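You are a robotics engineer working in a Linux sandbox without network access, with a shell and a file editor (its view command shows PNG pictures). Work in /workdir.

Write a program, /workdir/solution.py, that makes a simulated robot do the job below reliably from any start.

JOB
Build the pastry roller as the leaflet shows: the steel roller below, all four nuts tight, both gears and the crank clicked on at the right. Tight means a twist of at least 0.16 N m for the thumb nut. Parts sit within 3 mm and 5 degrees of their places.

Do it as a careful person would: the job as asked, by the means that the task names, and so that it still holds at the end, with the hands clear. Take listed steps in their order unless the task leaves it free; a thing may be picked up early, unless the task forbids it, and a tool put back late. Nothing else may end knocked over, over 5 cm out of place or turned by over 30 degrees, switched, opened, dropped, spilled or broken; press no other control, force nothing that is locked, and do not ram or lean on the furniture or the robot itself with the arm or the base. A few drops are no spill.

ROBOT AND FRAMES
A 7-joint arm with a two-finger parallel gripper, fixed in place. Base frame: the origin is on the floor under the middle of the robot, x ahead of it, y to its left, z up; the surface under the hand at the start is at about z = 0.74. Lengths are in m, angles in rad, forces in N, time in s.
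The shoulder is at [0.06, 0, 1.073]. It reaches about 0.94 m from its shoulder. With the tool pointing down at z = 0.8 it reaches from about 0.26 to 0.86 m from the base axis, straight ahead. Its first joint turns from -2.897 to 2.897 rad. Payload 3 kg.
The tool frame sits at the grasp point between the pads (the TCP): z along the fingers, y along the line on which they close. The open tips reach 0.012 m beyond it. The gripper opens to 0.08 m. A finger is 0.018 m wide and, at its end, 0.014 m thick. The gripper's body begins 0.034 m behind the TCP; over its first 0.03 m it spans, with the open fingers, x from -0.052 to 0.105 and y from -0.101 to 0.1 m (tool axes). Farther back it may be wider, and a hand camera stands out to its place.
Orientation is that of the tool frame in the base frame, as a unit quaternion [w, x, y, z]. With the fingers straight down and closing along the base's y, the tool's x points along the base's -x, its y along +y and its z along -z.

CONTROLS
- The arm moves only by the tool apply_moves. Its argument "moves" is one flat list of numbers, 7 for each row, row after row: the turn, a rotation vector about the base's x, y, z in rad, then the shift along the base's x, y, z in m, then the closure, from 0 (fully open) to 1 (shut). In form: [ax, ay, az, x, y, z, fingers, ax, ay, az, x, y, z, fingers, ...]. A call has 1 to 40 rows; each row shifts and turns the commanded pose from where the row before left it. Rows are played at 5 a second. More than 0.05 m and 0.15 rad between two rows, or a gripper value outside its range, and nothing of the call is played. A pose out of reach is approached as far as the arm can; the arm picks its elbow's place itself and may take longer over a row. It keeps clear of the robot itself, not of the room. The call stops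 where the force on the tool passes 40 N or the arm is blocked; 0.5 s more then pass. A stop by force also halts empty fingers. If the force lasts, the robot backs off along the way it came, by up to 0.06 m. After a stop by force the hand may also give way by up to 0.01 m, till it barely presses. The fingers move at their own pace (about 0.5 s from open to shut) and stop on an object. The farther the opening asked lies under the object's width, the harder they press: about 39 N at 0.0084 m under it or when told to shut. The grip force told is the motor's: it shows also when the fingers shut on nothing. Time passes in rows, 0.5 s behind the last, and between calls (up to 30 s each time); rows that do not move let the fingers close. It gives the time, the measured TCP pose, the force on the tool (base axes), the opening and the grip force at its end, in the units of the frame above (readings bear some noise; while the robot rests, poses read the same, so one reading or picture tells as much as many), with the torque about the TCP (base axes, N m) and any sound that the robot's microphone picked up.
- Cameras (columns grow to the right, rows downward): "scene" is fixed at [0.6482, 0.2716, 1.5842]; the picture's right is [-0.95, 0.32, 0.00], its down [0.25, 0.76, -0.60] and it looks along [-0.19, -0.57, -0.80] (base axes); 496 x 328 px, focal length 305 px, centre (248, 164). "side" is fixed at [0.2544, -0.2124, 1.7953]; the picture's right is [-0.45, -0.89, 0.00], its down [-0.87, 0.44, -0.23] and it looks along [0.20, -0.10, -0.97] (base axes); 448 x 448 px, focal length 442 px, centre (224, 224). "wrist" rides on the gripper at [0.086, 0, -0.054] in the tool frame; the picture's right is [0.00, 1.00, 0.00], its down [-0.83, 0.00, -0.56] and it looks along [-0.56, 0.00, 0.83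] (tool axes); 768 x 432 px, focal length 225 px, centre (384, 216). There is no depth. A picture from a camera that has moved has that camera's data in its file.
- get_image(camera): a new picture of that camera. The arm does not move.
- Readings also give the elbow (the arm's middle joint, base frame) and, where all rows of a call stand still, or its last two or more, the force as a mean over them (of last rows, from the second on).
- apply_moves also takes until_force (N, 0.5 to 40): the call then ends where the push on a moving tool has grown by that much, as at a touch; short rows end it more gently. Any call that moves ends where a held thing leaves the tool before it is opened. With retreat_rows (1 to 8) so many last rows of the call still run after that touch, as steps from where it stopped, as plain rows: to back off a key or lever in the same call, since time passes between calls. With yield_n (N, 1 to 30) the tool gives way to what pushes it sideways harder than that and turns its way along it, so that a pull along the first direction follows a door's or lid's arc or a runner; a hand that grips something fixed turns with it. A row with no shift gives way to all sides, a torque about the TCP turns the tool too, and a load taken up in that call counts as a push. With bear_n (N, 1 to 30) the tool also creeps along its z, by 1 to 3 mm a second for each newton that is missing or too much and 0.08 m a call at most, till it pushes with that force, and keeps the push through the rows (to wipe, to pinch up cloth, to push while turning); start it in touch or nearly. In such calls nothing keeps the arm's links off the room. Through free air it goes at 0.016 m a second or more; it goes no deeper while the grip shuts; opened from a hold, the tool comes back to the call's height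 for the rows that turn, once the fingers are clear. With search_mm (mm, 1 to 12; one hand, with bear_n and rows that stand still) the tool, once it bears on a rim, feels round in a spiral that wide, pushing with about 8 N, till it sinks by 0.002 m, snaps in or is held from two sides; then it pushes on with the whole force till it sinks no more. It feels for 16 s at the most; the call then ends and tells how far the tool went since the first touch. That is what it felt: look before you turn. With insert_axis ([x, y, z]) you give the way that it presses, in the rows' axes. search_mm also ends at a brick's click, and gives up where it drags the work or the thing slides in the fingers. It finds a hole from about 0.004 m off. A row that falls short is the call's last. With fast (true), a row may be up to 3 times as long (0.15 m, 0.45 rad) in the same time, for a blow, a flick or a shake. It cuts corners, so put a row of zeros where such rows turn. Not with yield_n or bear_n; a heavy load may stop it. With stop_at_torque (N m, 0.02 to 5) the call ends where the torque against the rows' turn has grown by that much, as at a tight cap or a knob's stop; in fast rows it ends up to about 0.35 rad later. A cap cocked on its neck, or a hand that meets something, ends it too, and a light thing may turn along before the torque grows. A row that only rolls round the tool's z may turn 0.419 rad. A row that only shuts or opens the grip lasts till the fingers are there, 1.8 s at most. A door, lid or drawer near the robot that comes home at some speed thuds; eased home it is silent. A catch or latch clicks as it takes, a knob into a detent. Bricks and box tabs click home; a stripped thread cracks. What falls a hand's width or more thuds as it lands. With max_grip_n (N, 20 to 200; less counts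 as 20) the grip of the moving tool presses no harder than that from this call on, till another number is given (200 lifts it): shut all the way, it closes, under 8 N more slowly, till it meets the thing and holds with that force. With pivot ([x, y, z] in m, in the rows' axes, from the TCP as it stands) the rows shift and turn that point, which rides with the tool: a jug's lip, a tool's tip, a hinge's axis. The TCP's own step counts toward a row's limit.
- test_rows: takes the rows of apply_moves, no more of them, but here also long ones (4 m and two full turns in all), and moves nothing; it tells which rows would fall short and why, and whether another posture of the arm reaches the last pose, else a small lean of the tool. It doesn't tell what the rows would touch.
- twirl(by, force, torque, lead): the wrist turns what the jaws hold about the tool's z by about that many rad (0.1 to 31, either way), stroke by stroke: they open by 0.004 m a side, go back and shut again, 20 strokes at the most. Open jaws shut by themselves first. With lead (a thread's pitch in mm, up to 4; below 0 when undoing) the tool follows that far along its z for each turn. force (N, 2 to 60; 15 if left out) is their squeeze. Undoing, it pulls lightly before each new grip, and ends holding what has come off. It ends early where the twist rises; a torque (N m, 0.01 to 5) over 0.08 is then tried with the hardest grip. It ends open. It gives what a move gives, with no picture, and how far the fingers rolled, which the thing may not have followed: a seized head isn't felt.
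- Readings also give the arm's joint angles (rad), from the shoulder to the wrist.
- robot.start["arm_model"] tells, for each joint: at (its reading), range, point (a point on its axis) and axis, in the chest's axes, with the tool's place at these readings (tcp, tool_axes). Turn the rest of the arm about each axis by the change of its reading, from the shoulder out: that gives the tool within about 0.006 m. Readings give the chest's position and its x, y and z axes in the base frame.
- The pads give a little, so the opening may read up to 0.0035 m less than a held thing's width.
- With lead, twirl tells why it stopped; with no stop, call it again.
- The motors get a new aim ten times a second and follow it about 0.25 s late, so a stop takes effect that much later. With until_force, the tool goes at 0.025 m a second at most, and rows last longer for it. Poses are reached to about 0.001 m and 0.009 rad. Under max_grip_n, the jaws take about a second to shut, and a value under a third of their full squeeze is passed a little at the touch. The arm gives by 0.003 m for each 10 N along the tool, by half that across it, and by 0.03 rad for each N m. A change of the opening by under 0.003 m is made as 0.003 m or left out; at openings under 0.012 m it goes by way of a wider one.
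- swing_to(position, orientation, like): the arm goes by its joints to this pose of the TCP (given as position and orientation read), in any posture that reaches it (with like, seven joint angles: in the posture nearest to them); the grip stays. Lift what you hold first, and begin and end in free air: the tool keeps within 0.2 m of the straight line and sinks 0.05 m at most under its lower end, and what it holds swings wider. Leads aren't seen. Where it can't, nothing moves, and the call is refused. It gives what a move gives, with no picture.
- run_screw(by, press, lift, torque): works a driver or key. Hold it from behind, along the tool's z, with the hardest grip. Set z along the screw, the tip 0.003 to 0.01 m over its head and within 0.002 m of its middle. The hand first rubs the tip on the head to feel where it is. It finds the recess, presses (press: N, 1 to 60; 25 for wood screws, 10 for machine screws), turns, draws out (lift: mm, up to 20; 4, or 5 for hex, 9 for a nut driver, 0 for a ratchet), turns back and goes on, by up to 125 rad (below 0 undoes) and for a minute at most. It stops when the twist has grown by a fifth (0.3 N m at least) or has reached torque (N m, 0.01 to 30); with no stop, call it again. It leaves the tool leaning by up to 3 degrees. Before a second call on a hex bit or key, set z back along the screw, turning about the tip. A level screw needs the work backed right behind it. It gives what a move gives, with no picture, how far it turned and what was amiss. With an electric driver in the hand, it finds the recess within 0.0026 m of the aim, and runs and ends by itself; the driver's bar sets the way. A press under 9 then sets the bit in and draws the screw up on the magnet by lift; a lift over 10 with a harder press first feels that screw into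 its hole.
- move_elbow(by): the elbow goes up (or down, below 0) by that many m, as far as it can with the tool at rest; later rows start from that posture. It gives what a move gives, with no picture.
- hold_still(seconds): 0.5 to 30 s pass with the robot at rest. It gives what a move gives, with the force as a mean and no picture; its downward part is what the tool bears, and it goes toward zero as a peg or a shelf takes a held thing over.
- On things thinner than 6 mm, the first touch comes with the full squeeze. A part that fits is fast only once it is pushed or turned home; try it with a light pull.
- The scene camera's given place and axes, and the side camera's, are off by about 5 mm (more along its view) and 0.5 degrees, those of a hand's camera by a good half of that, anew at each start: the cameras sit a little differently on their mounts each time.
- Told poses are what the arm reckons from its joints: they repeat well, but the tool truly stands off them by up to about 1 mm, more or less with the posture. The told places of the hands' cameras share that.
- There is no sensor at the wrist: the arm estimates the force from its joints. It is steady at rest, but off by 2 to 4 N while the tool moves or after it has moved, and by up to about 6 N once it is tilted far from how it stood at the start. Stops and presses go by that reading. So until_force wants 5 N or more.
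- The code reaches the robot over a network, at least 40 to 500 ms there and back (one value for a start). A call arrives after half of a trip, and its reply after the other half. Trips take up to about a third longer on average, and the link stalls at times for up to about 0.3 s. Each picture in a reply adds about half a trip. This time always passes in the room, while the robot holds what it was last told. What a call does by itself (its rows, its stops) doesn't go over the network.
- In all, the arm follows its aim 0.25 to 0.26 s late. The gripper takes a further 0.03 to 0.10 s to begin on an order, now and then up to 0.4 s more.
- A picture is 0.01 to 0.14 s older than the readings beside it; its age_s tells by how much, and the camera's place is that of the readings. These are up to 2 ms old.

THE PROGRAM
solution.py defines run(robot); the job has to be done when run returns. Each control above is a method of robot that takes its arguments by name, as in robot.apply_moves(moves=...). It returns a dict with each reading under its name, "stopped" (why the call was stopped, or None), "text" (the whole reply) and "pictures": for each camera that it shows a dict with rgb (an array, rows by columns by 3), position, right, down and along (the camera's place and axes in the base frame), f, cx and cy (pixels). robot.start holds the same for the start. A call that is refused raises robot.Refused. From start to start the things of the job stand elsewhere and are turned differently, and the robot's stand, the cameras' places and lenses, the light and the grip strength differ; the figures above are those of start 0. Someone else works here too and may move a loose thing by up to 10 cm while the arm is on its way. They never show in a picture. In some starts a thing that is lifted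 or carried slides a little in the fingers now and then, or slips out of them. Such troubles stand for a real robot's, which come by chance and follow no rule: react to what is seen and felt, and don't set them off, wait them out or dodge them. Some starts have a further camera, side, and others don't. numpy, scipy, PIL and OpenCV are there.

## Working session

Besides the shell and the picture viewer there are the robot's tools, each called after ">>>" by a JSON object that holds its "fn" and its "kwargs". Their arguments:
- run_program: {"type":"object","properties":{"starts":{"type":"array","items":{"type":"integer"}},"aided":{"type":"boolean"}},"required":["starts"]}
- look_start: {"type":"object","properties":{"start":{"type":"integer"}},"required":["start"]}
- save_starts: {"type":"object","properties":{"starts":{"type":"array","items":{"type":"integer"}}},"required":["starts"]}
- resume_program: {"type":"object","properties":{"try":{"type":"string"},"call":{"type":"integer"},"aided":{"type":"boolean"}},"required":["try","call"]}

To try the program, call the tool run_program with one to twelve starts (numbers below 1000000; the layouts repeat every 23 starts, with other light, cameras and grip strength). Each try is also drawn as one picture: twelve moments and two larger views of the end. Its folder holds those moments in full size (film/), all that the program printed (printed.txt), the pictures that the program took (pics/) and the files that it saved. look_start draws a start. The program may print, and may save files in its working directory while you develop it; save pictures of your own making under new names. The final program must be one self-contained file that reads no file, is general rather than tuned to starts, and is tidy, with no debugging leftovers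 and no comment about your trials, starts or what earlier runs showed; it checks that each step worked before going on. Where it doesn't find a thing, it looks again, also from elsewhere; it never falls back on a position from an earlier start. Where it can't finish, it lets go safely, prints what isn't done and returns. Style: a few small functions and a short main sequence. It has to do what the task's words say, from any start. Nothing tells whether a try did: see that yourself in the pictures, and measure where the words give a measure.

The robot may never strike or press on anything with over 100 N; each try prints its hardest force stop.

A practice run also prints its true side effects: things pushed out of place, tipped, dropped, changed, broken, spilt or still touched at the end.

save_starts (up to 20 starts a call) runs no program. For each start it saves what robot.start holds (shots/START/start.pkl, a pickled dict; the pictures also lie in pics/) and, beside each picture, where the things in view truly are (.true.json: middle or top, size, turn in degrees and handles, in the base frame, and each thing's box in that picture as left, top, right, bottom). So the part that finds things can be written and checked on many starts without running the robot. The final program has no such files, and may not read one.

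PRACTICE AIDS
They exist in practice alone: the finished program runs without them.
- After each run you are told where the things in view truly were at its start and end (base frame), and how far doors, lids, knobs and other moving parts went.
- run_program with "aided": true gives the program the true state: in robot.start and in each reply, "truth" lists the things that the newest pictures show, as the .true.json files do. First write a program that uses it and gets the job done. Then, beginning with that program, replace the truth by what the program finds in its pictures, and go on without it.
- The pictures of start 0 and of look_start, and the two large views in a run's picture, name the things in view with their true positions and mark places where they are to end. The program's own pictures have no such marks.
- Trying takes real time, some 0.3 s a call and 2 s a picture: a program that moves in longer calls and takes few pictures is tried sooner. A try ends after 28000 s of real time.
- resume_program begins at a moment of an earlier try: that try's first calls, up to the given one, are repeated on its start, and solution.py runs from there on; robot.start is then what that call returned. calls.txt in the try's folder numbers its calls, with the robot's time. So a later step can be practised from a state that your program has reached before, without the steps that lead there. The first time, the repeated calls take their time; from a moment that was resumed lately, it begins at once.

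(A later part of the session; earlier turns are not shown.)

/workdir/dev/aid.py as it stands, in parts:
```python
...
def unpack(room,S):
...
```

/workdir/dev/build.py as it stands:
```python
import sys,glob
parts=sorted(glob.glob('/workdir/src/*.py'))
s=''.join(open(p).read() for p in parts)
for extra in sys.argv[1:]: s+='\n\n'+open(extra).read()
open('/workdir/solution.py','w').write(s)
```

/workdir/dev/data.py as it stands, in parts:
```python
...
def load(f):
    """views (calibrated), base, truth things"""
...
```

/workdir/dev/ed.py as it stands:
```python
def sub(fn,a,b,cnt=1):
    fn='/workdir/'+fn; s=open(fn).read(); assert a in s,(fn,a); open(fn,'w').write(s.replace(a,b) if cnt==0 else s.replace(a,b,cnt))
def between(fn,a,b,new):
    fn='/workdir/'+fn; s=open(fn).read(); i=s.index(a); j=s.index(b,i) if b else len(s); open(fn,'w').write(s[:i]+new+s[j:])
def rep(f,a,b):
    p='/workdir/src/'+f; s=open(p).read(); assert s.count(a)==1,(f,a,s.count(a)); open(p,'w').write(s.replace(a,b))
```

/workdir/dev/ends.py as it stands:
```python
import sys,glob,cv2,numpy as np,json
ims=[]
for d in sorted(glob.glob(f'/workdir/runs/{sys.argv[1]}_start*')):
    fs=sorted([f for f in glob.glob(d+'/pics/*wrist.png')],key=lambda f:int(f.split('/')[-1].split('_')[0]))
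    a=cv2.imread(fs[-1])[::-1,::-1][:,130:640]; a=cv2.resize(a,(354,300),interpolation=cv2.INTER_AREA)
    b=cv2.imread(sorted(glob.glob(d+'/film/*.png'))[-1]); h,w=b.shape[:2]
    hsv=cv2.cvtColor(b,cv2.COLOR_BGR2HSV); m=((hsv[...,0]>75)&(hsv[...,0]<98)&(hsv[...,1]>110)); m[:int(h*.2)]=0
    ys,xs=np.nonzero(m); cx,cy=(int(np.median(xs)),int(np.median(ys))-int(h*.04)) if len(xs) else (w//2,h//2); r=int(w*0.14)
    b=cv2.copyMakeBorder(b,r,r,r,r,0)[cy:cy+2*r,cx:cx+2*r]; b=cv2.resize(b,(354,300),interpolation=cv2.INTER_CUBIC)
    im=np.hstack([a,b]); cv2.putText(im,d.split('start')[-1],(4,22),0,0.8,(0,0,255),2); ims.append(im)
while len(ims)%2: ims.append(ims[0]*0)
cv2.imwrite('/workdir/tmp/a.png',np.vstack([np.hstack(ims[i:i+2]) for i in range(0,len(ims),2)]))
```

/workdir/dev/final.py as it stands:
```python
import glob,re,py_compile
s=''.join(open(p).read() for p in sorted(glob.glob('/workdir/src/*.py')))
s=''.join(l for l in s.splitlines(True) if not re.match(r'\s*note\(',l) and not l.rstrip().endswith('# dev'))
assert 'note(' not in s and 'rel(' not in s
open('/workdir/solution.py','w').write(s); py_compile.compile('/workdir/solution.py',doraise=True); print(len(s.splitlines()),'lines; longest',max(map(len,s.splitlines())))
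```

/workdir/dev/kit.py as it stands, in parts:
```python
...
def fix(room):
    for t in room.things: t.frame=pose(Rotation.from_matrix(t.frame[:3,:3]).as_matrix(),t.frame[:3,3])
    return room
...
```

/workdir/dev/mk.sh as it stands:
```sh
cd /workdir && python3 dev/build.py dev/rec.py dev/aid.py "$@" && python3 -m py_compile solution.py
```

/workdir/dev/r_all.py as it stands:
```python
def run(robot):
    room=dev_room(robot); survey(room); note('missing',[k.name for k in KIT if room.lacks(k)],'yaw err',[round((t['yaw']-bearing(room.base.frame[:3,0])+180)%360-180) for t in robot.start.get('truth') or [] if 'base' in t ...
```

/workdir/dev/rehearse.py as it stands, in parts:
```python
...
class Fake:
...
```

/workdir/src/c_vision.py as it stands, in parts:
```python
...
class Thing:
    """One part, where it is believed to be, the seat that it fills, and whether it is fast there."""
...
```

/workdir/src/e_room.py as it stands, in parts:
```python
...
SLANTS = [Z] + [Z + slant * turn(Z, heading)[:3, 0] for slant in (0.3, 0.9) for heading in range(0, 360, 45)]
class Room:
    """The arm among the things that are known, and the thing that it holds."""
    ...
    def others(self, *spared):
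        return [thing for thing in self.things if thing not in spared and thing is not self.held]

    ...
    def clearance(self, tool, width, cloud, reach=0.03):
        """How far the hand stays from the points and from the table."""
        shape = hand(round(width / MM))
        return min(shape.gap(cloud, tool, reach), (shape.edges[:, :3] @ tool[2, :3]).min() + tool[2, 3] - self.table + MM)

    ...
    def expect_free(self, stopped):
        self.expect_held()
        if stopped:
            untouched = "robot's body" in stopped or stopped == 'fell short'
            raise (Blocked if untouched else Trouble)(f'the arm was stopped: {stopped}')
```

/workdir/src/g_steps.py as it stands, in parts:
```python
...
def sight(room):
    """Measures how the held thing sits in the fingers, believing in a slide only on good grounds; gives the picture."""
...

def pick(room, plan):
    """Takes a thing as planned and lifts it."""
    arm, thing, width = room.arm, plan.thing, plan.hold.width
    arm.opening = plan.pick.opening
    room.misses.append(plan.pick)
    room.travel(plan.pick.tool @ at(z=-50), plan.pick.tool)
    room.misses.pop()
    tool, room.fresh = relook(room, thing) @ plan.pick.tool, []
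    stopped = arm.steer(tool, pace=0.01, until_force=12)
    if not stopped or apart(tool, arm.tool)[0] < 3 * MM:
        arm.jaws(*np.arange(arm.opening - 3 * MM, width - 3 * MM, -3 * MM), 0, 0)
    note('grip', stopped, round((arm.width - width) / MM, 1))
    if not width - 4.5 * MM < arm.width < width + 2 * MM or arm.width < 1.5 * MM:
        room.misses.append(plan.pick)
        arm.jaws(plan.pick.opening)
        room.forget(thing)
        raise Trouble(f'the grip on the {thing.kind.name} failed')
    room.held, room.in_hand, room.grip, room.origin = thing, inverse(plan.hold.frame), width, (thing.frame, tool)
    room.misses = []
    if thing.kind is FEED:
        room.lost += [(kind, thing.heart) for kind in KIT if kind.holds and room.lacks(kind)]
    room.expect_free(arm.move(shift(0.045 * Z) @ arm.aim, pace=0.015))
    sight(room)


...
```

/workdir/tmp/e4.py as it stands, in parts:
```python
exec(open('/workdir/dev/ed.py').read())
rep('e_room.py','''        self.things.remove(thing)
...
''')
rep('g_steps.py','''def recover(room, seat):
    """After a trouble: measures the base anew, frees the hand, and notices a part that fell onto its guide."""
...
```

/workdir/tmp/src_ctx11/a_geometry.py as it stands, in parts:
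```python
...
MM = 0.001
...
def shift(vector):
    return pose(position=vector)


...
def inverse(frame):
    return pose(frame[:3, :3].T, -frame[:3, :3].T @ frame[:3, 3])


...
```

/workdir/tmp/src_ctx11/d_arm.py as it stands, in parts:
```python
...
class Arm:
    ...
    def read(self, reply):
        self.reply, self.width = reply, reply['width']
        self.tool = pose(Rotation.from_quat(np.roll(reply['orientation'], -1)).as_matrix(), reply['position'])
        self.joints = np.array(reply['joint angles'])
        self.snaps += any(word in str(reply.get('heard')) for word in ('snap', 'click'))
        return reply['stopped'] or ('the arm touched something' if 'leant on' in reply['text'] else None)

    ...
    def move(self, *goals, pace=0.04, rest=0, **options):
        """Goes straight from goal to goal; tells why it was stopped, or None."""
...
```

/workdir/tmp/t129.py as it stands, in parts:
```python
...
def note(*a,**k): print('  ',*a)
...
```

```bash
cd /workdir; python3 - <<'E'
exec(open('dev/ed.py').read())
rep('g_steps.py','''def pick(room, plan):
''','''def lift(room, height=0.045):
    """Raises the held thing straight up, or on the roomiest slant where something hangs over it."""
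    arm, cloud = room.arm, room.cloud()

    def gap(offset):
        tool = shift(offset) @ arm.tool
        skin = Thing(room.held.kind, tool @ room.in_hand).skin
        return min(room.clearance(tool, room.grip, cloud), *(thing.gap(skin) for thing in room.others()))

    def roominess(slant):
        return min(gap(rise * slant) for rise in np.linspace(6 * MM, height, 7))

    way = Z if roominess(Z) > min(gap(0 * Z), 0) - 2 * MM else max(SLANTS, key=roominess)
    note('lift', way.round(1), round(roominess(Z) / MM, 1), round(roominess(way) / MM, 1))
    room.expect_free(arm.move(shift(height * way) @ arm.aim, pace=0.015))


def pick(room, plan):
''')
rep('g_steps.py','''    room.expect_free(arm.move(shift(0.045 * Z) @ arm.aim, pace=0.015))
    sight(room)
''','''    lift(room)
    sight(room)
''')
E
python3 dev/build.py; cat > tmp/t133.py <<'E'
exec(open('/workdir/dev/kit.py').read())
for d,n in (('047_start191',31),('047_start187',52),('047_start195',137),('045_start155',22),('045_start154',27),('046_start176',10),('046_start176',2)):
    D=pickle.load(open(f'/workdir/runs/{d}/v{n}.pkl','rb')); S=D['state']; room=Room(Fake(S['start'])); unpack(room,S); fix(room)
    if not room.held: continue
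    fr,tool=room.origin; room.in_hand=inverse(tool)@fr; room.arm.tool=room.arm.aim=tool; room.arm.move=lambda *a,**k:None; room.expect_free=lambda s:None
    t0=time.time(); print(d,n,end=' '); lift(room); print(time.time()-t0)
E
OMP_NUM_THREADS=1 timeout 200 python3 tmp/t133.py; ls runs/047_start183/state_0_*; OMP_NUM_THREADS=1 timeout 300 python3 dev/rehearse.py runs/047_start183/state_0_*.pkl
```

```text
047_start191 31 lift [-0.  -0.3  1. ] -10.3 -1.9
0.26015663146972656
047_start187 52 lift [0. 0. 1.] -1.6 -1.6
0.03168773651123047
047_start195 137 lift [-0.  -0.9  1. ] -3.6 0.0
0.21404075622558594
045_start155 22 lift [0.2 0.2 1. ] -10.3 -8.6
0.13380885124206543
045_start154 27 lift [0. 0. 1.] -9.5 -9.5
0.022414684295654297
046_start176 10 lift [0. 0. 1.] -0.0 -0.0
0.04757046699523926
046_start176 2 lift [0. 0. 1.] 6.5 6.5
0.02342510223388672
runs/047_start183/state_0_107.pkl
start183 2.2 3.7 [woode 3.6] 1.5 1.1 1.6 3.9 0.3 0.8 1.0 2.4 2.9 0.6 0.4 0.6 1.0 4.3 2.0 1.1 20s
```

```bash
cd /workdir; cp -r src tmp/src_ctx12; python3 dev/final.py && cp solution.py tmp/final_v2.py; wc -l solution.py; sh dev/mk.sh dev/full.py dev/r_all.py; wc -l solution.py; python3 -c "print([(s,s%23) for s in (206,209,222,208,216,221,211,225)])"
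```

```text
1953 lines; longest 132
1953 solution.py
2078 solution.py
[(206, 22), (209, 2), (222, 15), (208, 1), (216, 9), (221, 14), (211, 4), (225, 18)]
```

>>> {"fn": "run_program", "kwargs": {"starts": [206,209,222,208,216,221,211,225], "aided": true}}

```text
start 206: the program ran to its end; ended at 1680 s after 760 calls; force stops 0; side effects: none; picture: runs/048_start206/film.png
truly, at the start (base frame, m): roller base middle [0.22, 0.552, 0.826], turned 0.0 degrees; bottom bearing middle [-0.016, 0.45, 0.751], turned 74.0 degrees; bottom bearing middle [-0.071, 0.658, 0.751], turned -115.0 degrees; double bearing middle [-0.187, 0.379, 0.761], turned -163.0 degrees; double bearing middle [0.19, 0.666, 0.761], turned 59.0 degrees; bearing cover middle [0.027, 0.637, 0.752], turned -58.0 degrees; bearing cover middle [0.039, 0.533, 0.752], turned -39.0 degrees; steel roller middle [0.216, 0.365, 0.768], turned -94.0 degrees; wooden roller middle [0.209, 0.438, 0.768], turned -94.0 degrees; feed table middle [-0.239, 0.519, 0.792], turned -105.0 degrees; cross bar middle [-0.025, 0.348, 0.756], turned 0.0 degrees; cross bar middle [-0.025, 0.4, 0.756], turned 0.0 degrees; yellow gear middle [0.591, 0.477, 0.768], turned -108.0 degrees; blue gear middle [0.64, 0.461, 0.768], turned -108.0 degrees; thumb nut middle [0.487, 0.412, 0.748], turned 2.0 degrees; thumb nut middle [0.377, 0.348, 0.748], turned 44.0 degrees
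truly, at the end (base frame, m): roller base middle [0.22, 0.552, 0.826], turned 0.0 degrees; bottom bearing middle [0.305, 0.555, 0.813], turned 0.0 degrees; bottom bearing middle [0.134, 0.554, 0.813], turned -180.0 degrees; double bearing middle [0.134, 0.554, 0.845], turned -180.0 degrees; double bearing middle [0.304, 0.555, 0.845], turned 0.0 degrees; bearing cover middle [0.134, 0.554, 0.877], turned -180.0 degrees; bearing cover middle [0.304, 0.555, 0.877], turned 0.0 degrees; steel roller middle [0.239, 0.555, 0.824], turned -90.0 degrees; wooden roller middle [0.227, 0.555, 0.865], turned 90.0 degrees; feed table middle [0.22, 0.502, 0.806], turned 1.0 degrees; cross bar middle [0.22, 0.525, 0.893], turned 0.0 degrees; cross bar middle [0.219, 0.585, 0.893], turned 0.0 degrees; yellow gear middle [0.323, 0.555, 0.824], turned -90.0 degrees; blue gear middle [0.323, 0.555, 0.865], turned -90.0 degrees; thumb nut middle [0.135, 0.525, 0.907], turned 99.0 degrees; thumb nut middle [0.305, 0.585, 0.907], turned 134.0 degrees
bottom bearing: the bottom bearing is not as it was
double bearing: the arm was stopped: fell short
done

start 209: the program ran to its end; ended at 2192 s after 898 calls; force stops 0; side effects: none; picture: runs/048_start209/film.png
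truly, at the start (base frame, m): roller base middle [0.502, 0.13, 0.826], turned -90.0 degrees; bottom bearing middle [0.587, 0.444, 0.751], turned 7.0 degrees; bottom bearing middle [0.544, 0.321, 0.751], turned -180.0 degrees; double bearing middle [0.701, 0.377, 0.761], turned 149.0 degrees; double bearing middle [0.628, 0.183, 0.761], turned -177.0 degrees; bearing cover middle [0.347, 0.561, 0.752], turned 92.0 degrees; bearing cover middle [0.485, 0.4, 0.752], turned -81.0 degrees; steel roller middle [0.316, 0.124, 0.768], turned -178.0 degrees; wooden roller middle [0.388, 0.139, 0.768], turned -178.0 degrees; feed table middle [0.396, 0.558, 0.77], turned 69.0 degrees; cross bar middle [0.298, 0.384, 0.756], turned -97.0 degrees; cross bar middle [0.349, 0.378, 0.756], turned -97.0 degrees; yellow gear middle [0.345, -0.191, 0.768], turned 180.0 degrees; blue gear middle [0.345, -0.243, 0.768], turned 180.0 degrees; thumb nut middle [0.445, -0.091, 0.748], turned 98.0 degrees; thumb nut middle [0.37, -0.031, 0.748], turned 117.0 degrees
truly, at the end (base frame, m): roller base middle [0.501, 0.13, 0.826], turned -90.0 degrees; bottom bearing middle [0.503, 0.216, 0.813], turned -90.0 degrees; bottom bearing middle [0.505, 0.045, 0.813], turned 90.0 degrees; double bearing middle [0.504, 0.216, 0.845], turned 90.0 degrees; double bearing middle [0.505, 0.045, 0.845], turned 90.0 degrees; bearing cover middle [0.504, 0.046, 0.877], turned -90.0 degrees; bearing cover middle [0.504, 0.216, 0.877], turned -90.0 degrees; steel roller middle [0.504, 0.111, 0.824], turned -180.0 degrees; wooden roller middle [0.504, 0.123, 0.865], turned 0.0 degrees; feed table middle [0.451, 0.13, 0.806], turned -90.0 degrees; cross bar middle [0.474, 0.131, 0.893], turned -90.0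 degrees; cross bar middle [0.534, 0.131, 0.893], turned -90.0 degrees; yellow gear middle [0.504, 0.027, 0.824], turned -180.0 degrees; blue gear middle [0.504, 0.027, 0.865], turned -180.0 degrees; thumb nut middle [0.474, 0.215, 0.907], turned 143.0 degrees; thumb nut middle [0.534, 0.045, 0.906], turned 31.0 degrees
bottom bearing: the bottom bearing slipped out
bottom bearing: the bottom bearing is not as it was
wooden roller: the wooden roller has moved
bearing cover: the bearing cover cannot be gripped
done

start 222: the program ran to its end; ended at 1648 s after 781 calls; force stops 0; side effects: none; picture: runs/048_start222/film.png
truly, at the start (base frame, m): roller base middle [0.411, 0.642, 0.826], turned -1.0 degrees; bottom bearing middle [0.019, 0.803, 0.751], turned -82.0 degrees; bottom bearing middle [0.319, 0.535, 0.751], turned -101.0 degrees; double bearing middle [0.215, 0.6, 0.761], turned -66.0 degrees; double bearing middle [0.262, 0.693, 0.761], turned 2.0 degrees; bearing cover middle [-0.073, 0.512, 0.752], turned 62.0 degrees; bearing cover middle [0.11, 0.674, 0.752], turned 39.0 degrees; steel roller middle [0.37, 0.389, 0.768], turned -91.0 degrees; wooden roller middle [0.359, 0.461, 0.768], turned -91.0 degrees; feed table middle [-0.027, 0.656, 0.792], turned -5.0 degrees; cross bar middle [0.106, 0.442, 0.756], turned 30.0 degrees; cross bar middle [0.079, 0.487, 0.756], turned 30.0 degrees; yellow gear middle [0.648, 0.435, 0.768], turned -88.0 degrees; blue gear middle [0.7, 0.437, 0.768], turned -88.0 degrees; thumb nut middle [0.555, 0.395, 0.748], turned -153.0 degrees; thumb nut middle [0.553, 0.46, 0.748], turned -69.0 degrees
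truly, at the end (base frame, m): roller base middle [0.412, 0.641, 0.826], turned -2.0 degrees; bottom bearing middle [0.326, 0.647, 0.813], turned -2.0 degrees; bottom bearing middle [0.497, 0.641, 0.813], turned 178.0 degrees; double bearing middle [0.326, 0.647, 0.845], turned -2.0 degrees; double bearing middle [0.497, 0.641, 0.845], turned -2.0 degrees; bearing cover middle [0.496, 0.641, 0.877], turned -2.0 degrees; bearing cover middle [0.326, 0.646, 0.877], turned -2.0 degrees; steel roller middle [0.431, 0.644, 0.824], turned -92.0 degrees; wooden roller middle [0.419, 0.644, 0.865], turned -92.0 degrees; feed table middle [0.411, 0.591, 0.806], turned -1.0 degrees; cross bar middle [0.411, 0.614, 0.893], turned -2.0 degrees; cross bar middle [0.412, 0.674, 0.893], turned -2.0 degrees; yellow gear middle [0.515, 0.641, 0.824], turned -92.0 degrees; blue gear middle [0.515, 0.641, 0.865], turned 88.0 degrees; thumb nut middle [0.328, 0.676, 0.907], turned -58.0 degrees; thumb nut middle [0.496, 0.611, 0.907], turned 9.0 degrees
blue gear: the blue gear has moved
done

start 208: the program ran to its end; ended at 1564 s after 694 calls; force stops 0; side effects: none; picture: runs/048_start208/film.png
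truly, at the start (base frame, m): roller base middle [0.408, 0.51, 0.826], turned -44.0 degrees; bottom bearing middle [0.27, 0.64, 0.751], turned -32.0 degrees; bottom bearing middle [0.382, 0.709, 0.751], turned 52.0 degrees; double bearing middle [0.337, 0.633, 0.761], turned -40.0 degrees; double bearing middle [0.558, 0.537, 0.761], turned 44.0 degrees; bearing cover middle [0.088, 0.698, 0.752], turned -159.0 degrees; bearing cover middle [0.283, 0.772, 0.752], turned 86.0 degrees; steel roller middle [0.248, 0.389, 0.768], turned -144.0 degrees; wooden roller middle [0.299, 0.441, 0.768], turned -144.0 degrees; feed table middle [0.209, 0.867, 0.762], turned -137.0 degrees; cross bar middle [0.036, 0.592, 0.756], turned -47.0 degrees; cross bar middle [0.074, 0.628, 0.756], turned -47.0 degrees; yellow gear middle [0.498, 0.153, 0.768], turned -130.0 degrees; blue gear middle [0.539, 0.12, 0.768], turned -130.0 degrees; thumb nut middle [0.408, 0.338, 0.748], turned 36.0 degrees; thumb nut middle [0.421, 0.233, 0.748], turned 159.0 degrees
truly, at the end (base frame, m): roller base middle [0.408, 0.51, 0.826], turned -44.0 degrees; bottom bearing middle [0.349, 0.571, 0.813], turned -44.0 degrees; bottom bearing middle [0.472, 0.453, 0.813], turned -44.0 degrees; double bearing middle [0.348, 0.571, 0.845], turned -44.0 degrees; double bearing middle [0.472, 0.453, 0.845], turned 136.0 degrees; bearing cover middle [0.349, 0.572, 0.877], turned 136.0 degrees; bearing cover middle [0.471, 0.454, 0.877], turned -44.0 degrees; steel roller middle [0.424, 0.498, 0.824], turned -134.0 degrees; wooden roller middle [0.415, 0.507, 0.865], turned -134.0 degrees; feed table middle [0.374, 0.473, 0.806], turned -44.0 degrees; cross bar middle [0.389, 0.491, 0.893], turned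 -44.0 degrees; cross bar middle [0.431, 0.533, 0.893], turned -44.0 degrees; yellow gear middle [0.485, 0.44, 0.824], turned -134.0 degrees; blue gear middle [0.485, 0.44, 0.865], turned -134.0 degrees; thumb nut middle [0.451, 0.431, 0.907], turned 92.0 degrees; thumb nut middle [0.492, 0.475, 0.907], turned -143.0 degrees
yellow gear: the yellow gear does not sit well in the hand
done

start 216: the program ran to its end; ended at 1424 s after 624 calls; force stops 0; side effects: none; picture: runs/048_start216/film.png
truly, at the start (base frame, m): roller base middle [0.333, 0.449, 0.826], turned 129.0 degrees; bottom bearing middle [0.194, 0.625, 0.751], turned -58.0 degrees; bottom bearing middle [0.324, 0.653, 0.751], turned 49.0 degrees; double bearing middle [0.231, 0.752, 0.761], turned 89.0 degrees; double bearing middle [0.119, 0.786, 0.761], turned 150.0 degrees; bearing cover middle [0.11, 0.626, 0.752], turned 165.0 degrees; bearing cover middle [0.107, 0.401, 0.752], turned 150.0 degrees; steel roller middle [0.207, 0.284, 0.768], turned -142.0 degrees; wooden roller middle [0.256, 0.339, 0.768], turned -142.0 degrees; feed table middle [-0.033, 0.67, 0.757], turned -87.0 degrees; cross bar middle [-0.021, 0.504, 0.756], turned -50.0 degrees; cross bar middle [0.02, 0.538, 0.756], turned -50.0 degrees; yellow gear middle [0.522, 0.124, 0.768], turned -157.0 degrees; blue gear middle [0.542, 0.076, 0.768], turned -157.0 degrees; thumb nut middle [0.317, 0.182, 0.748], turned 126.0 degrees; thumb nut middle [0.409, 0.158, 0.748], turned 101.0 degrees
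truly, at the end (base frame, m): roller base middle [0.333, 0.449, 0.826], turned 129.0 degrees; bottom bearing middle [0.385, 0.381, 0.813], turned 129.0 degrees; bottom bearing middle [0.277, 0.512, 0.813], turned -51.0 degrees; double bearing middle [0.385, 0.381, 0.845], turned -51.0 degrees; double bearing middle [0.277, 0.512, 0.845], turned 129.0 degrees; bearing cover middle [0.385, 0.381, 0.877], turned 129.0 degrees; bearing cover middle [0.277, 0.513, 0.877], turned 129.0 degrees; steel roller middle [0.319, 0.462, 0.824], turned 39.0 degrees; wooden roller middle [0.326, 0.453, 0.865], turned 39.0 degrees; feed table middle [0.371, 0.481, 0.806], turned -51.0 degrees; cross bar middle [0.354, 0.466, 0.893], turned -51.0 degrees; cross bar middle [0.308, 0.428, 0.893], turned -51.0 degrees; yellow gear middle [0.265, 0.527, 0.824], turned 39.0 degrees; blue gear middle [0.265, 0.527, 0.865], turned 39.0 degrees; thumb nut middle [0.253, 0.494, 0.906], turned 20.0 degrees; thumb nut middle [0.3, 0.532, 0.907], turned -169.0 degrees
done

start 221: the program ran to its end; ended at 1534 s after 690 calls; force stops 0; side effects: none; picture: runs/048_start221/film.png
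truly, at the start (base frame, m): roller base middle [0.404, 0.447, 0.826], turned -45.0 degrees; bottom bearing middle [0.195, 0.545, 0.751], turned -176.0 degrees; bottom bearing middle [0.58, 0.446, 0.751], turned -98.0 degrees; double bearing middle [0.478, 0.551, 0.761], turned 13.0 degrees; double bearing middle [0.072, 0.667, 0.761], turned 52.0 degrees; bearing cover middle [0.276, 0.605, 0.752], turned -18.0 degrees; bearing cover middle [0.319, 0.694, 0.752], turned -175.0 degrees; steel roller middle [0.252, 0.315, 0.768], turned -139.0 degrees; wooden roller middle [0.298, 0.372, 0.768], turned -139.0 degrees; feed table middle [0.275, 0.779, 0.766], turned -81.0 degrees; cross bar middle [0.065, 0.496, 0.756], turned -37.0 degrees; cross bar middle [0.097, 0.537, 0.756], turned -37.0 degrees; yellow gear middle [0.625, 0.108, 0.768], turned -118.0 degrees; blue gear middle [0.671, 0.084, 0.768], turned -118.0 degrees; thumb nut middle [0.375, 0.175, 0.748], turned -147.0 degrees; thumb nut middle [0.448, 0.183, 0.748], turned 42.0 degrees
truly, at the end (base frame, m): roller base middle [0.404, 0.447, 0.826], turned -45.0 degrees; bottom bearing middle [0.346, 0.509, 0.813], turned 135.0 degrees; bottom bearing middle [0.467, 0.389, 0.813], turned 135.0 degrees; double bearing middle [0.467, 0.389, 0.845], turned -45.0 degrees; double bearing middle [0.346, 0.51, 0.845], turned -45.0 degrees; bearing cover middle [0.466, 0.389, 0.877], turned -45.0 degrees; bearing cover middle [0.346, 0.51, 0.877], turned 135.0 degrees; steel roller middle [0.42, 0.435, 0.824], turned -135.0 degrees; wooden roller middle [0.412, 0.444, 0.865], turned -135.0 degrees; feed table middle [0.369, 0.412, 0.806], turned -45.0 degrees; cross bar middle [0.385, 0.428, 0.893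], turned -45.0 degrees; cross bar middle [0.428, 0.47, 0.893], turned -45.0 degrees; yellow gear middle [0.48, 0.376, 0.824], turned -135.0 degrees; blue gear middle [0.48, 0.376, 0.865], turned -135.0 degrees; thumb nut middle [0.488, 0.41, 0.907], turned -94.0 degrees; thumb nut middle [0.445, 0.368, 0.906], turned 106.0 degrees
thumb nut: the thumb nut is not as it was
done

start 211: the program ran to its end; ended at 1553 s after 652 calls; force stops 0; side effects: none; picture: runs/048_start211/film.png
truly, at the start (base frame, m): roller base middle [0.638, 0.254, 0.826], turned -136.0 degrees; bottom bearing middle [0.371, 0.444, 0.751], turned 60.0 degrees; bottom bearing middle [0.563, 0.369, 0.751], turned -153.0 degrees; double bearing middle [0.321, 0.42, 0.761], turned -142.0 degrees; double bearing middle [0.398, 0.579, 0.761], turned -174.0 degrees; bearing cover middle [0.403, 0.744, 0.752], turned 164.0 degrees; bearing cover middle [0.491, 0.435, 0.752], turned -25.0 degrees; steel roller middle [0.411, 0.154, 0.768], turned -135.0 degrees; wooden roller middle [0.454, 0.214, 0.768], turned -135.0 degrees; feed table middle [0.238, 0.522, 0.792], turned 178.0 degrees; cross bar middle [0.212, 0.339, 0.756], turned -48.0 degrees; cross bar middle [0.251, 0.374, 0.756], turned -48.0 degrees; yellow gear middle [0.704, -0.013, 0.768], turned -138.0 degrees; blue gear middle [0.739, -0.052, 0.768], turned -138.0 degrees; thumb nut middle [0.522, 0.034, 0.748], turned 155.0 degrees; thumb nut middle [0.615, -0.038, 0.748], turned 162.0 degrees
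truly, at the end (base frame, m): roller base middle [0.638, 0.254, 0.826], turned -136.0 degrees; bottom bearing middle [0.579, 0.192, 0.813], turned 44.0 degrees; bottom bearing middle [0.702, 0.31, 0.813], turned -136.0 degrees; double bearing middle [0.579, 0.192, 0.845], turned -136.0 degrees; double bearing middle [0.702, 0.311, 0.845], turned -136.0 degrees; bearing cover middle [0.579, 0.192, 0.877], turned -136.0 degrees; bearing cover middle [0.702, 0.311, 0.877], turned 44.0 degrees; steel roller middle [0.626, 0.238, 0.824], turned 134.0 degrees; wooden roller middle [0.635, 0.246, 0.865], turned 134.0 degrees; feed table middle [0.603, 0.289, 0.806], turned 44.0 degrees; cross bar middle [0.619, 0.272, 0.893], turned -136.0 degrees; cross bar middle [0.661, 0.229, 0.893], turned -136.0 degrees; yellow gear middle [0.566, 0.179, 0.824], turned 134.0 degrees; blue gear middle [0.566, 0.179, 0.865], turned 134.0 degrees; thumb nut middle [0.6, 0.171, 0.907], turned 160.0 degrees; thumb nut middle [0.722, 0.289, 0.906], turned 146.0 degrees
done

start 225: the program ran to its end; ended at 1666 s after 633 calls; force stops 0; side effects: none; picture: runs/048_start225/film.png
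truly, at the start (base frame, m): roller base middle [0.404, 0.484, 0.826], turned 136.0 degrees; bottom bearing middle [0.217, 0.544, 0.751], turned -47.0 degrees; bottom bearing middle [0.317, 0.611, 0.751], turned -31.0 degrees; double bearing middle [0.212, 0.451, 0.761], turned 154.0 degrees; double bearing middle [0.277, 0.654, 0.761], turned -41.0 degrees; bearing cover middle [0.163, 0.579, 0.752], turned -45.0 degrees; bearing cover middle [0.262, 0.717, 0.752], turned -19.0 degrees; steel roller middle [0.277, 0.289, 0.768], turned -137.0 degrees; wooden roller middle [0.321, 0.347, 0.768], turned -136.0 degrees; feed table middle [0.248, 0.833, 0.792], turned -160.0 degrees; cross bar middle [0.042, 0.516, 0.756], turned -49.0 degrees; cross bar middle [0.081, 0.551, 0.756], turned -49.0 degrees; yellow gear middle [0.606, 0.139, 0.768], turned -105.0 degrees; blue gear middle [0.656, 0.126, 0.768], turned -105.0 degrees; thumb nut middle [0.505, 0.175, 0.748], turned 119.0 degrees; thumb nut middle [0.411, 0.174, 0.748], turned -122.0 degrees
truly, at the end (base frame, m): roller base middle [0.403, 0.484, 0.826], turned 136.0 degrees; bottom bearing middle [0.463, 0.422, 0.813], turned -44.0 degrees; bottom bearing middle [0.34, 0.54, 0.813], turned -44.0 degrees; double bearing middle [0.463, 0.422, 0.845], turned 136.0 degrees; double bearing middle [0.339, 0.54, 0.845], turned -44.0 degrees; bearing cover middle [0.34, 0.54, 0.877], turned -44.0 degrees; bearing cover middle [0.463, 0.423, 0.877], turned -44.0 degrees; steel roller middle [0.387, 0.495, 0.824], turned 46.0 degrees; wooden roller middle [0.396, 0.486, 0.865], turned 46.0 degrees; feed table middle [0.438, 0.52, 0.806], turned -44.0 degrees; cross bar middle [0.422, 0.503, 0.893], turned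 -43.0 degrees; cross bar middle [0.381, 0.459, 0.893], turned -43.0 degrees; yellow gear middle [0.326, 0.553, 0.824], turned 46.0 degrees; blue gear middle [0.326, 0.552, 0.865], turned 46.0 degrees; thumb nut middle [0.483, 0.444, 0.907], turned 160.0 degrees; thumb nut middle [0.319, 0.519, 0.907], turned -110.0 degrees
done
```

```bash
cd /workdir; OMP_NUM_THREADS=1 python3 dev/ends.py 048; grep -h -n "lift\|TROUBLE\|shoved\|pressed" runs/048_start*/log.txt | grep -v "lift \[0. 0. 1.\]" | cut -c1-150; for s in 206 209 222 208 216 221 211 225; do grep SEAT runs/048_start$s/log.txt | tail -1; done
```

```text
23:#159 TROUBLE the bottom bearing is not as it was [11]
76:#284 TROUBLE the arm was stopped: fell short [34]
278:#682 pressed 0.9 False [5.4, 1.1, 1.1] 1 [120]
260:#568 TROUBLE the yellow gear does not sit well in the hand [109]
277:#629 pressed 0.8 False [6.0, -4.5, 0.6] 1 [118]
9:#110 TROUBLE the bottom bearing slipped out [3]
28:#163 TROUBLE the bottom bearing is not as it was [11]
110:#339 TROUBLE the wooden roller has moved [46]
140:#398 TROUBLE the bearing cover cannot be gripped [59]
284:#822 pressed 1.6 False [1.3, -9.0, -1.5] 1 [120]
255:#563 pressed 1.6 False [-6.8, -4.2, 0.0] 1 [108]
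256:#574 pressed 1.2 False [-6.8, 5.0, 1.3] 1 [109]
234:#510 TROUBLE the thumb nut is not as it was [97]
276:#634 pressed 4.1 False [4.8, 2.7, 0.7] 1 [121]
288:#657 TROUBLE the blue gear has moved [125]
262:#570 pressed 1.2 False [-4.4, 5.2, -0.3] 1 [112]
#737 SEAT 17 crank cpu 78 wall 1595 rss 239 
#860 SEAT 17 crank cpu 627 wall 2058 rss 243 
#723 SEAT 17 crank cpu 59 wall 1460 rss 238 
#670 SEAT 17 crank cpu 56 wall 1363 rss 245 
#599 SEAT 17 crank cpu 62 wall 1460 rss 250 
#667 SEAT 17 crank cpu 65 wall 1480 rss 239 
#614 SEAT 17 crank cpu 52 wall 1491 rss 230 
#595 SEAT 17 crank cpu 46 wall 1530 rss 238 
```

View /workdir/tmp/a.png

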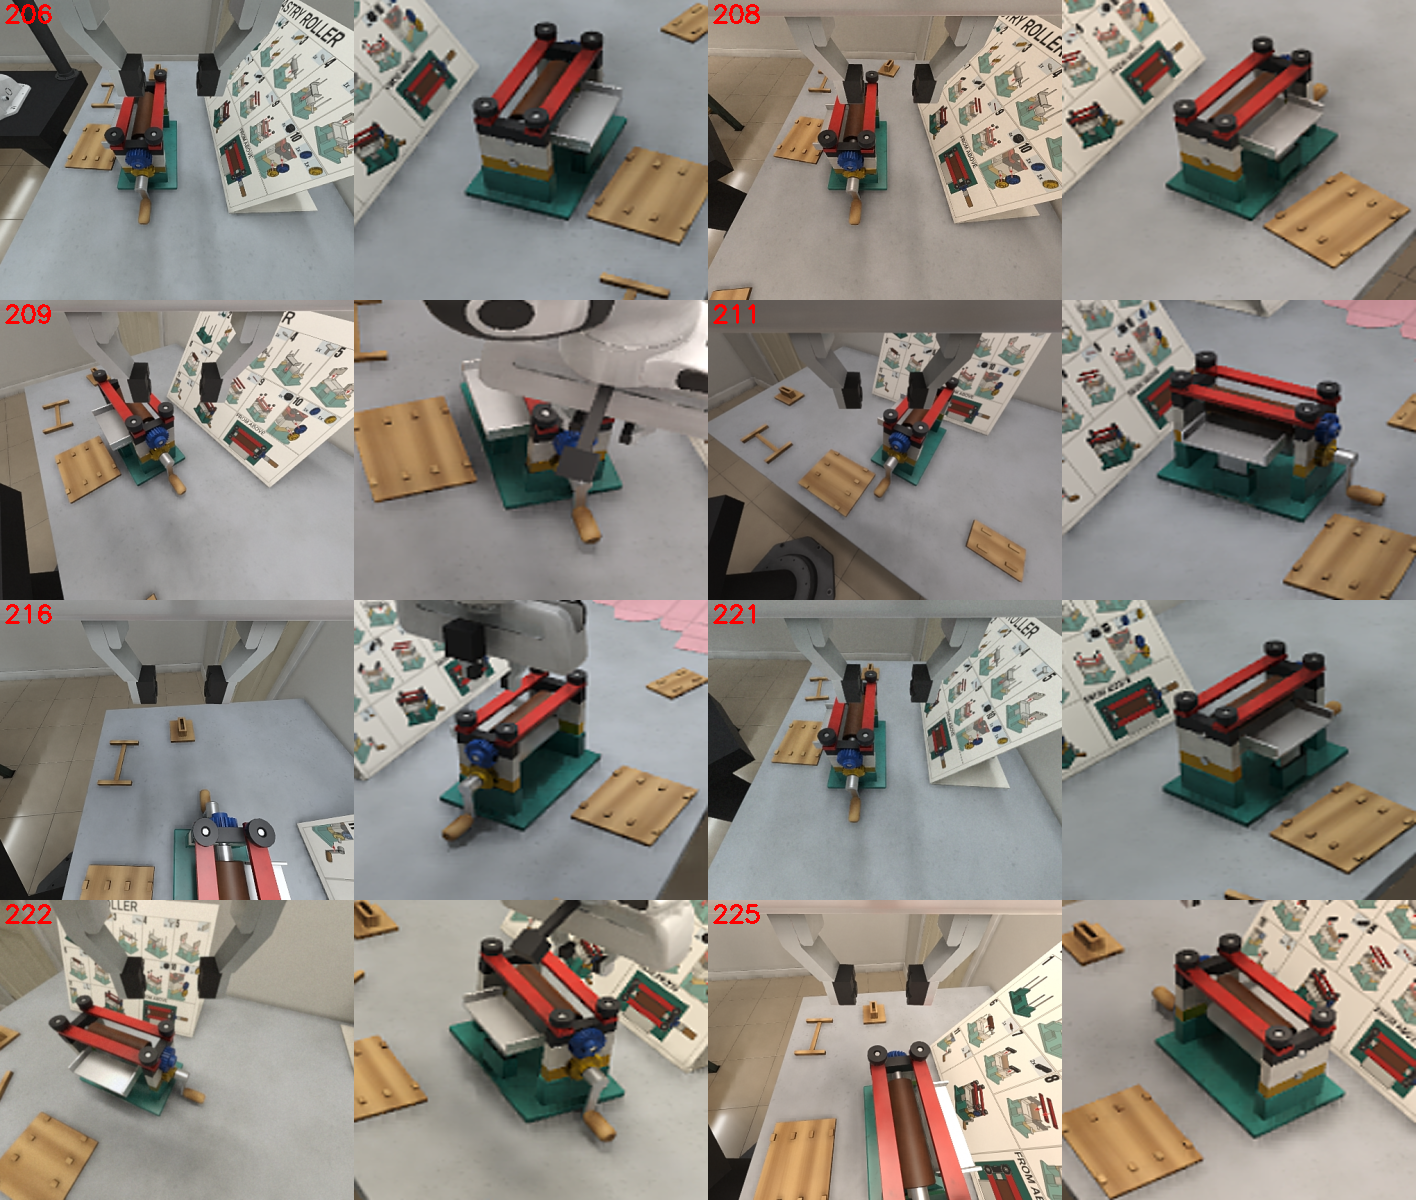

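```bash
cd /workdir; sed -n 66,84p runs/048_start206/log.txt | cut -c1-160; sed -n 280,286p runs/048_start206/calls.log | cut -c1-420; echo; grep -n SEAT runs/048_start209/log.txt | cut -c1-80; sed -n 128,165p runs/048_start209/log.txt | cut -c1-160; sed -n 252,268p runs/048_start208/log.txt | cut -c1-160
```

```text
#270 sight 0.73 0.73 [-0.1 0.3 -0.1 -0.1 -0. -0.2] [29]
#270 base 0.65 0.65 [-0.1 -0.3 0.5 -0.3] [-0.1 -0.4 0.6 -0.2] 
#272 sight 0.77 0.76 [ 0. -0. -0. -0. 0. 0.] [30]
#274 sight 0.72 0.72 [-0. -0. -0. -0. -0. 0.] [31]
#276 sight 0.79 0.79 [-0.  0.2 -0.1 -0.1 0.1 0.1] [32]
#276 went 13.3 12.6 [-0.8, 1.8, -0.9] 0 
#279 inspect 0.91 [ 0.2 -0.1 0.5 -0.3 -0.2 0.5] [33]
#279 TRUE [-0.5 0.6 -0.6] 
#279 SEAT 4 double bearing cpu 32 wall 206 rss 239 
#279 plan double bearing True 1.6 [ 0.  0. -90.  0.  0. -16.] 
#284 TROUBLE the arm was stopped: fell short [34]
#297 base 0.74 0.75 [0.2 0.7 0.1 0.8] [0.2 0.8 0.1 0.8] 
#297 plan double bearing True 3.3 [ 0.  0. -90.  0. 33. -16.] 
#301 relook 0.93 [ 0. -0.  0.6 1.7 1.8 -0.2] 
#303 grip None -0.4 
#303 lift [0. 0. 1.] 30.0 30.0 
#305 sight 0.83 0.83 [ 0.2 0.1 -0.1 0.5 0.2 -0.4] [35]
#309 sight 0.85 0.87 [ 0.  0. -0.  0.  0. -0.1] [36]
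#309 base 0.69 0.69 [-0.1 0.2 0.1 0.2] [-0.1 0.3 0.2 0.2] 
#280 apply_moves {'moves': '2 rows'} | t: 457.3 | position: [0.2211, 0.5013, 0.9564] | orientation: [0.003, 1.0, 0.013, 0.004] | force: [-0.1, 1.0, 1.0] | torque: [-0.17, -0.05, -0.08] | width: 0.0255 | finger_force: 0.1 | joint angles: [1.232, 0.093, 0.03, 2.274, -0.017, 0.777, -1.894]
#281 swing_to {'position': [-0.005422401749008876, 0.4847566207807592, 0.9532959077246261], 'like': [1.7061571891487923, -0.0020139987870377574, 0.0001441764138669019, 2.4059756075846357, -0.010386316143698695, 0.7386400724283331, -0.8035547484722942], 'orientation': [-0.0010881279394078845, 0.9517078582221153, -0.30698512342511197, 0.0033320521499883246]} | t: 459.6 | position: [-0.0056, 0.4843, 0.9532] | orientatio
#282 swing_to REFUSED it found no way there; nothing moved
#283 apply_moves {'moves': '11 rows'} | t: 463.4 | position: [-0.1507, 0.4082, 0.9499] | orientation: [-0.003, 0.845, -0.535, 0.001] | force: [-1.1, 1.6, 0.8] | torque: [-0.16, -0.16, -0.1] | width: 0.0255 | finger_force: 0.0 | joint angles: [2.388, -0.08, -0.34, 2.508, -0.049, 0.709, 0.072] | out of reach, approached as far as the arm can: row 9 (row 9: the arm would meet the robot's body; short by 0.01 m and 0.035 
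#284 get_image {'camera': 'wrist'} | taken
#285 apply_moves {'moves': '1 rows'} | t: 464.5 | position: [-0.1516, 0.4082, 0.9498] | orientation: [-0.002, 0.845, -0.534, 0.0] | force: [-1.9, 0.7, 1.0] | torque: [0.01, -0.19, -0.04] | width: 0.0255 | finger_force: 0.0 | joint angles: [2.386, -0.08, -0.339, 2.506, -0.047, 0.709, 0.072]
#286 swing_to {'position': [-0.03405570025566762, 0.49550633938868016, 0.9556041639811239], 'like': [1.9240124204604299, 0.0314976772061326, -0.15934191777520923, 2.358983985813315, -0.034406564699830305, 0.7447121119399893, 0.5907048842545958], 'orientation': [0.014400004130679713, -0.5642861989492758, 0.8254504667235611, -0.0022918425491108303]} | t: 466.1 | position: [-0.0336, 0.4962, 0.9558] | orientation: [0.015

4:#101 SEAT 0 bottom bearing cpu 0 wall 0 rss 243 
25:#158 SEAT 1 bottom bearing cpu 21 wall 93 rss 243 
45:#224 SEAT 2 steel roller cpu 49 wall 193 rss 243 
65:#262 SEAT 3 feed table cpu 72 wall 262 rss 243 
79:#286 SEAT 4 double bearing cpu 79 wall 296 rss 243 
93:#309 SEAT 5 double bearing cpu 89 wall 338 rss 243 
107:#332 SEAT 6 wooden roller cpu 98 wall 381 rss 243 
125:#376 SEAT 7 bearing cover cpu 110 wall 437 rss 243 
139:#397 SEAT 8 bearing cover cpu 112 wall 462 rss 243 
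155:#542 SEAT 9 cross bar cpu 582 wall 1098 rss 243 
169:#563 SEAT 10 cross bar cpu 585 wall 1122 rss 243 
183:#584 SEAT 11 thumb nut cpu 587 wall 1146 rss 243 
205:#632 SEAT 12 thumb nut cpu 595 wall 1373 rss 243 
227:#680 SEAT 13 thumb nut cpu 603 wall 1606 rss 243 
249:#728 SEAT 14 thumb nut cpu 611 wall 1821 rss 243 
269:#780 SEAT 15 yellow gear cpu 619 wall 1989 rss 243 
289:#838 SEAT 16 blue gear cpu 626 wall 2038 rss 243 
303:#860 SEAT 17 crank cpu 627 wall 2058 rss 243 
#382 grip None -0.3 
#382 lift [0. 0. 1.] 15.2 15.2 
#384 sight 0.89 0.89 [-0.  0.2 -0.2 0.8 -0.1 0.5] [53]
#388 sight 0.89 0.89 [-0.  0.1 0.  0.1 -0. -0. ] [54]
#388 base 0.69 0.7 [ 0. -0.3 0.2 0. ] [ 0. -0.2 0.3 0. ] 
#390 sight 0.9 0.9 [-0. 0. -0. 0. 0. -0.] [55]
#392 sight 0.9 0.91 [-0. -0. -0. 0. 0. -0.] [56]
#394 sight 0.74 0.73 [-0. -0.1 -0.  0.  0. -0.1] [57]
#394 went 15.3 16.4 [0.4, -0.5, -1.0] 0 
#397 inspect 0.83 [-0.2 -0.1 0.1 0.5 -0.2 0.4] [58]
#397 TRUE [ 1. -0.4 -1.4] 
#397 SEAT 8 bearing cover cpu 112 wall 462 rss 243 
#398 TROUBLE the bearing cover cannot be gripped [59]
#410 base 0.76 0.77 [ 0. -0.1 0.1 -0. ] [ 0. -0.2 0.1 -0. ] 
#519 plan bearing cover True 1.6 [ 127. -127.  0.  0.  0.  7.] 
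#524 relook 0.92 [ 0.1 0. -0. -1.3 0.3 0.3] 
#526 grip None -0.3 
#526 lift [0. 0. 1.] 15.4 15.4 
#528 sight 0.96 0.95 [-0.1 0.3 0.  0.3 -0.1 0.3] [60]
#533 sight 0.91 0.91 [-0.  0.1 -0.  0.1 -0. -0. ] [61]
#533 base 0.7 0.7 [0.1 0.2 0.5 0.2] [0.1 0.1 0.5 0.2] 
#535 sight 0.91 0.91 [-0. 0. -0. -0. 0. -0.] [62]
#537 sight 0.91 0.91 [-0. -0. -0. 0. 0. -0.] [63]
#539 sight 0.78 0.78 [ 0. -0.2 -0.  0.  0. -0.1] [64]
#539 went 16.5 16.4 [0.0, -0.6, -0.8] 0 
#542 inspect 0.84 [ 0.5 0.3 0.1 0.1 -0.2 -0.8] [65]
#542 TRUE [-0.1 -0.5 -1.6] 
#542 SEAT 9 cross bar cpu 582 wall 1098 rss 243 
#542 plan cross bar True 2.5 [180.  0.  0.  0.  0. 10.] 
#546 relook 0.91 [-0. -0.  0.1 -0.5 -0.6 0.2] 
#548 grip None -0.9 
#548 lift [0. 0. 1.] 12.9 12.9 
#550 sight 0.91 0.89 [-0. -0.1 -0.  0.4 -0.1 0.1] [66]
#554 sight 0.95 0.8 [-0. -0.1 0. -0.1 -0.  0.1] [67]
#554 base 0.75 0.74 [-0.1 0.3 -0.4 0.3] [-0.1 0.3 -0.3 0.3] 
#556 sight 0.98 0.83 [-0. -0.1 0. -0.1 -0.  0. ] [68]
#558 sight 0.93 0.88 [-0. -0. -0. -0. -0. 0.] [69]
#560 sight 0.95 0.87 [-0. -0. -0.  0.3 -0.1 0.2] [70]
#558 inspect 0.83 [ 0.  0.2 -0.  0.1 -0.1 -0.1] [107]
#558 TRUE [ 0.1 -1. -0.2] 
#558 SEAT 15 yellow gear cpu 44 wall 1233 rss 245 
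#558 plan yellow gear True 4.7 [177.  0. -31. 10.  0.  3.] 
#563 relook 0.63 [-0. -0. -5. -1.3 1.1 0. ] 
#565 grip None -1.0 
#565 lift [0. 0. 1.] 7.9 7.9 
#567 sight 0.52 0.72 [ 0.4 8.2 1.2 -1.3 1.  1.4] [108]
#568 TROUBLE the yellow gear does not sit well in the hand [109]
#582 base 0.73 0.73 [ 0. -0.  0.  0.1] [ 0.1 -0.1 0.1 0.1] 
#586 sight 0.58 0.68 [ 0.1 -8.2 0.3 -0.2 -0.2 -0.2] [110]
#589 plan yellow gear True 4.7 [177.  0. -31. 10.  0.  3.] 
#593 relook 0.6 [ 0.  0.  1.9 -0.6 0.5 0.1] 
#595 grip None -1.4 
#595 lift [0. 0. 1.] 8.1 8.1 
#597 sight 0.77 0.75 [ 0. -0.  0.1 0.  0.2 0.2] [111]
#601 sight 0.71 0.77 [-0.1 1.7 -0.2 -0.9 -0.  0.6] [112]
```

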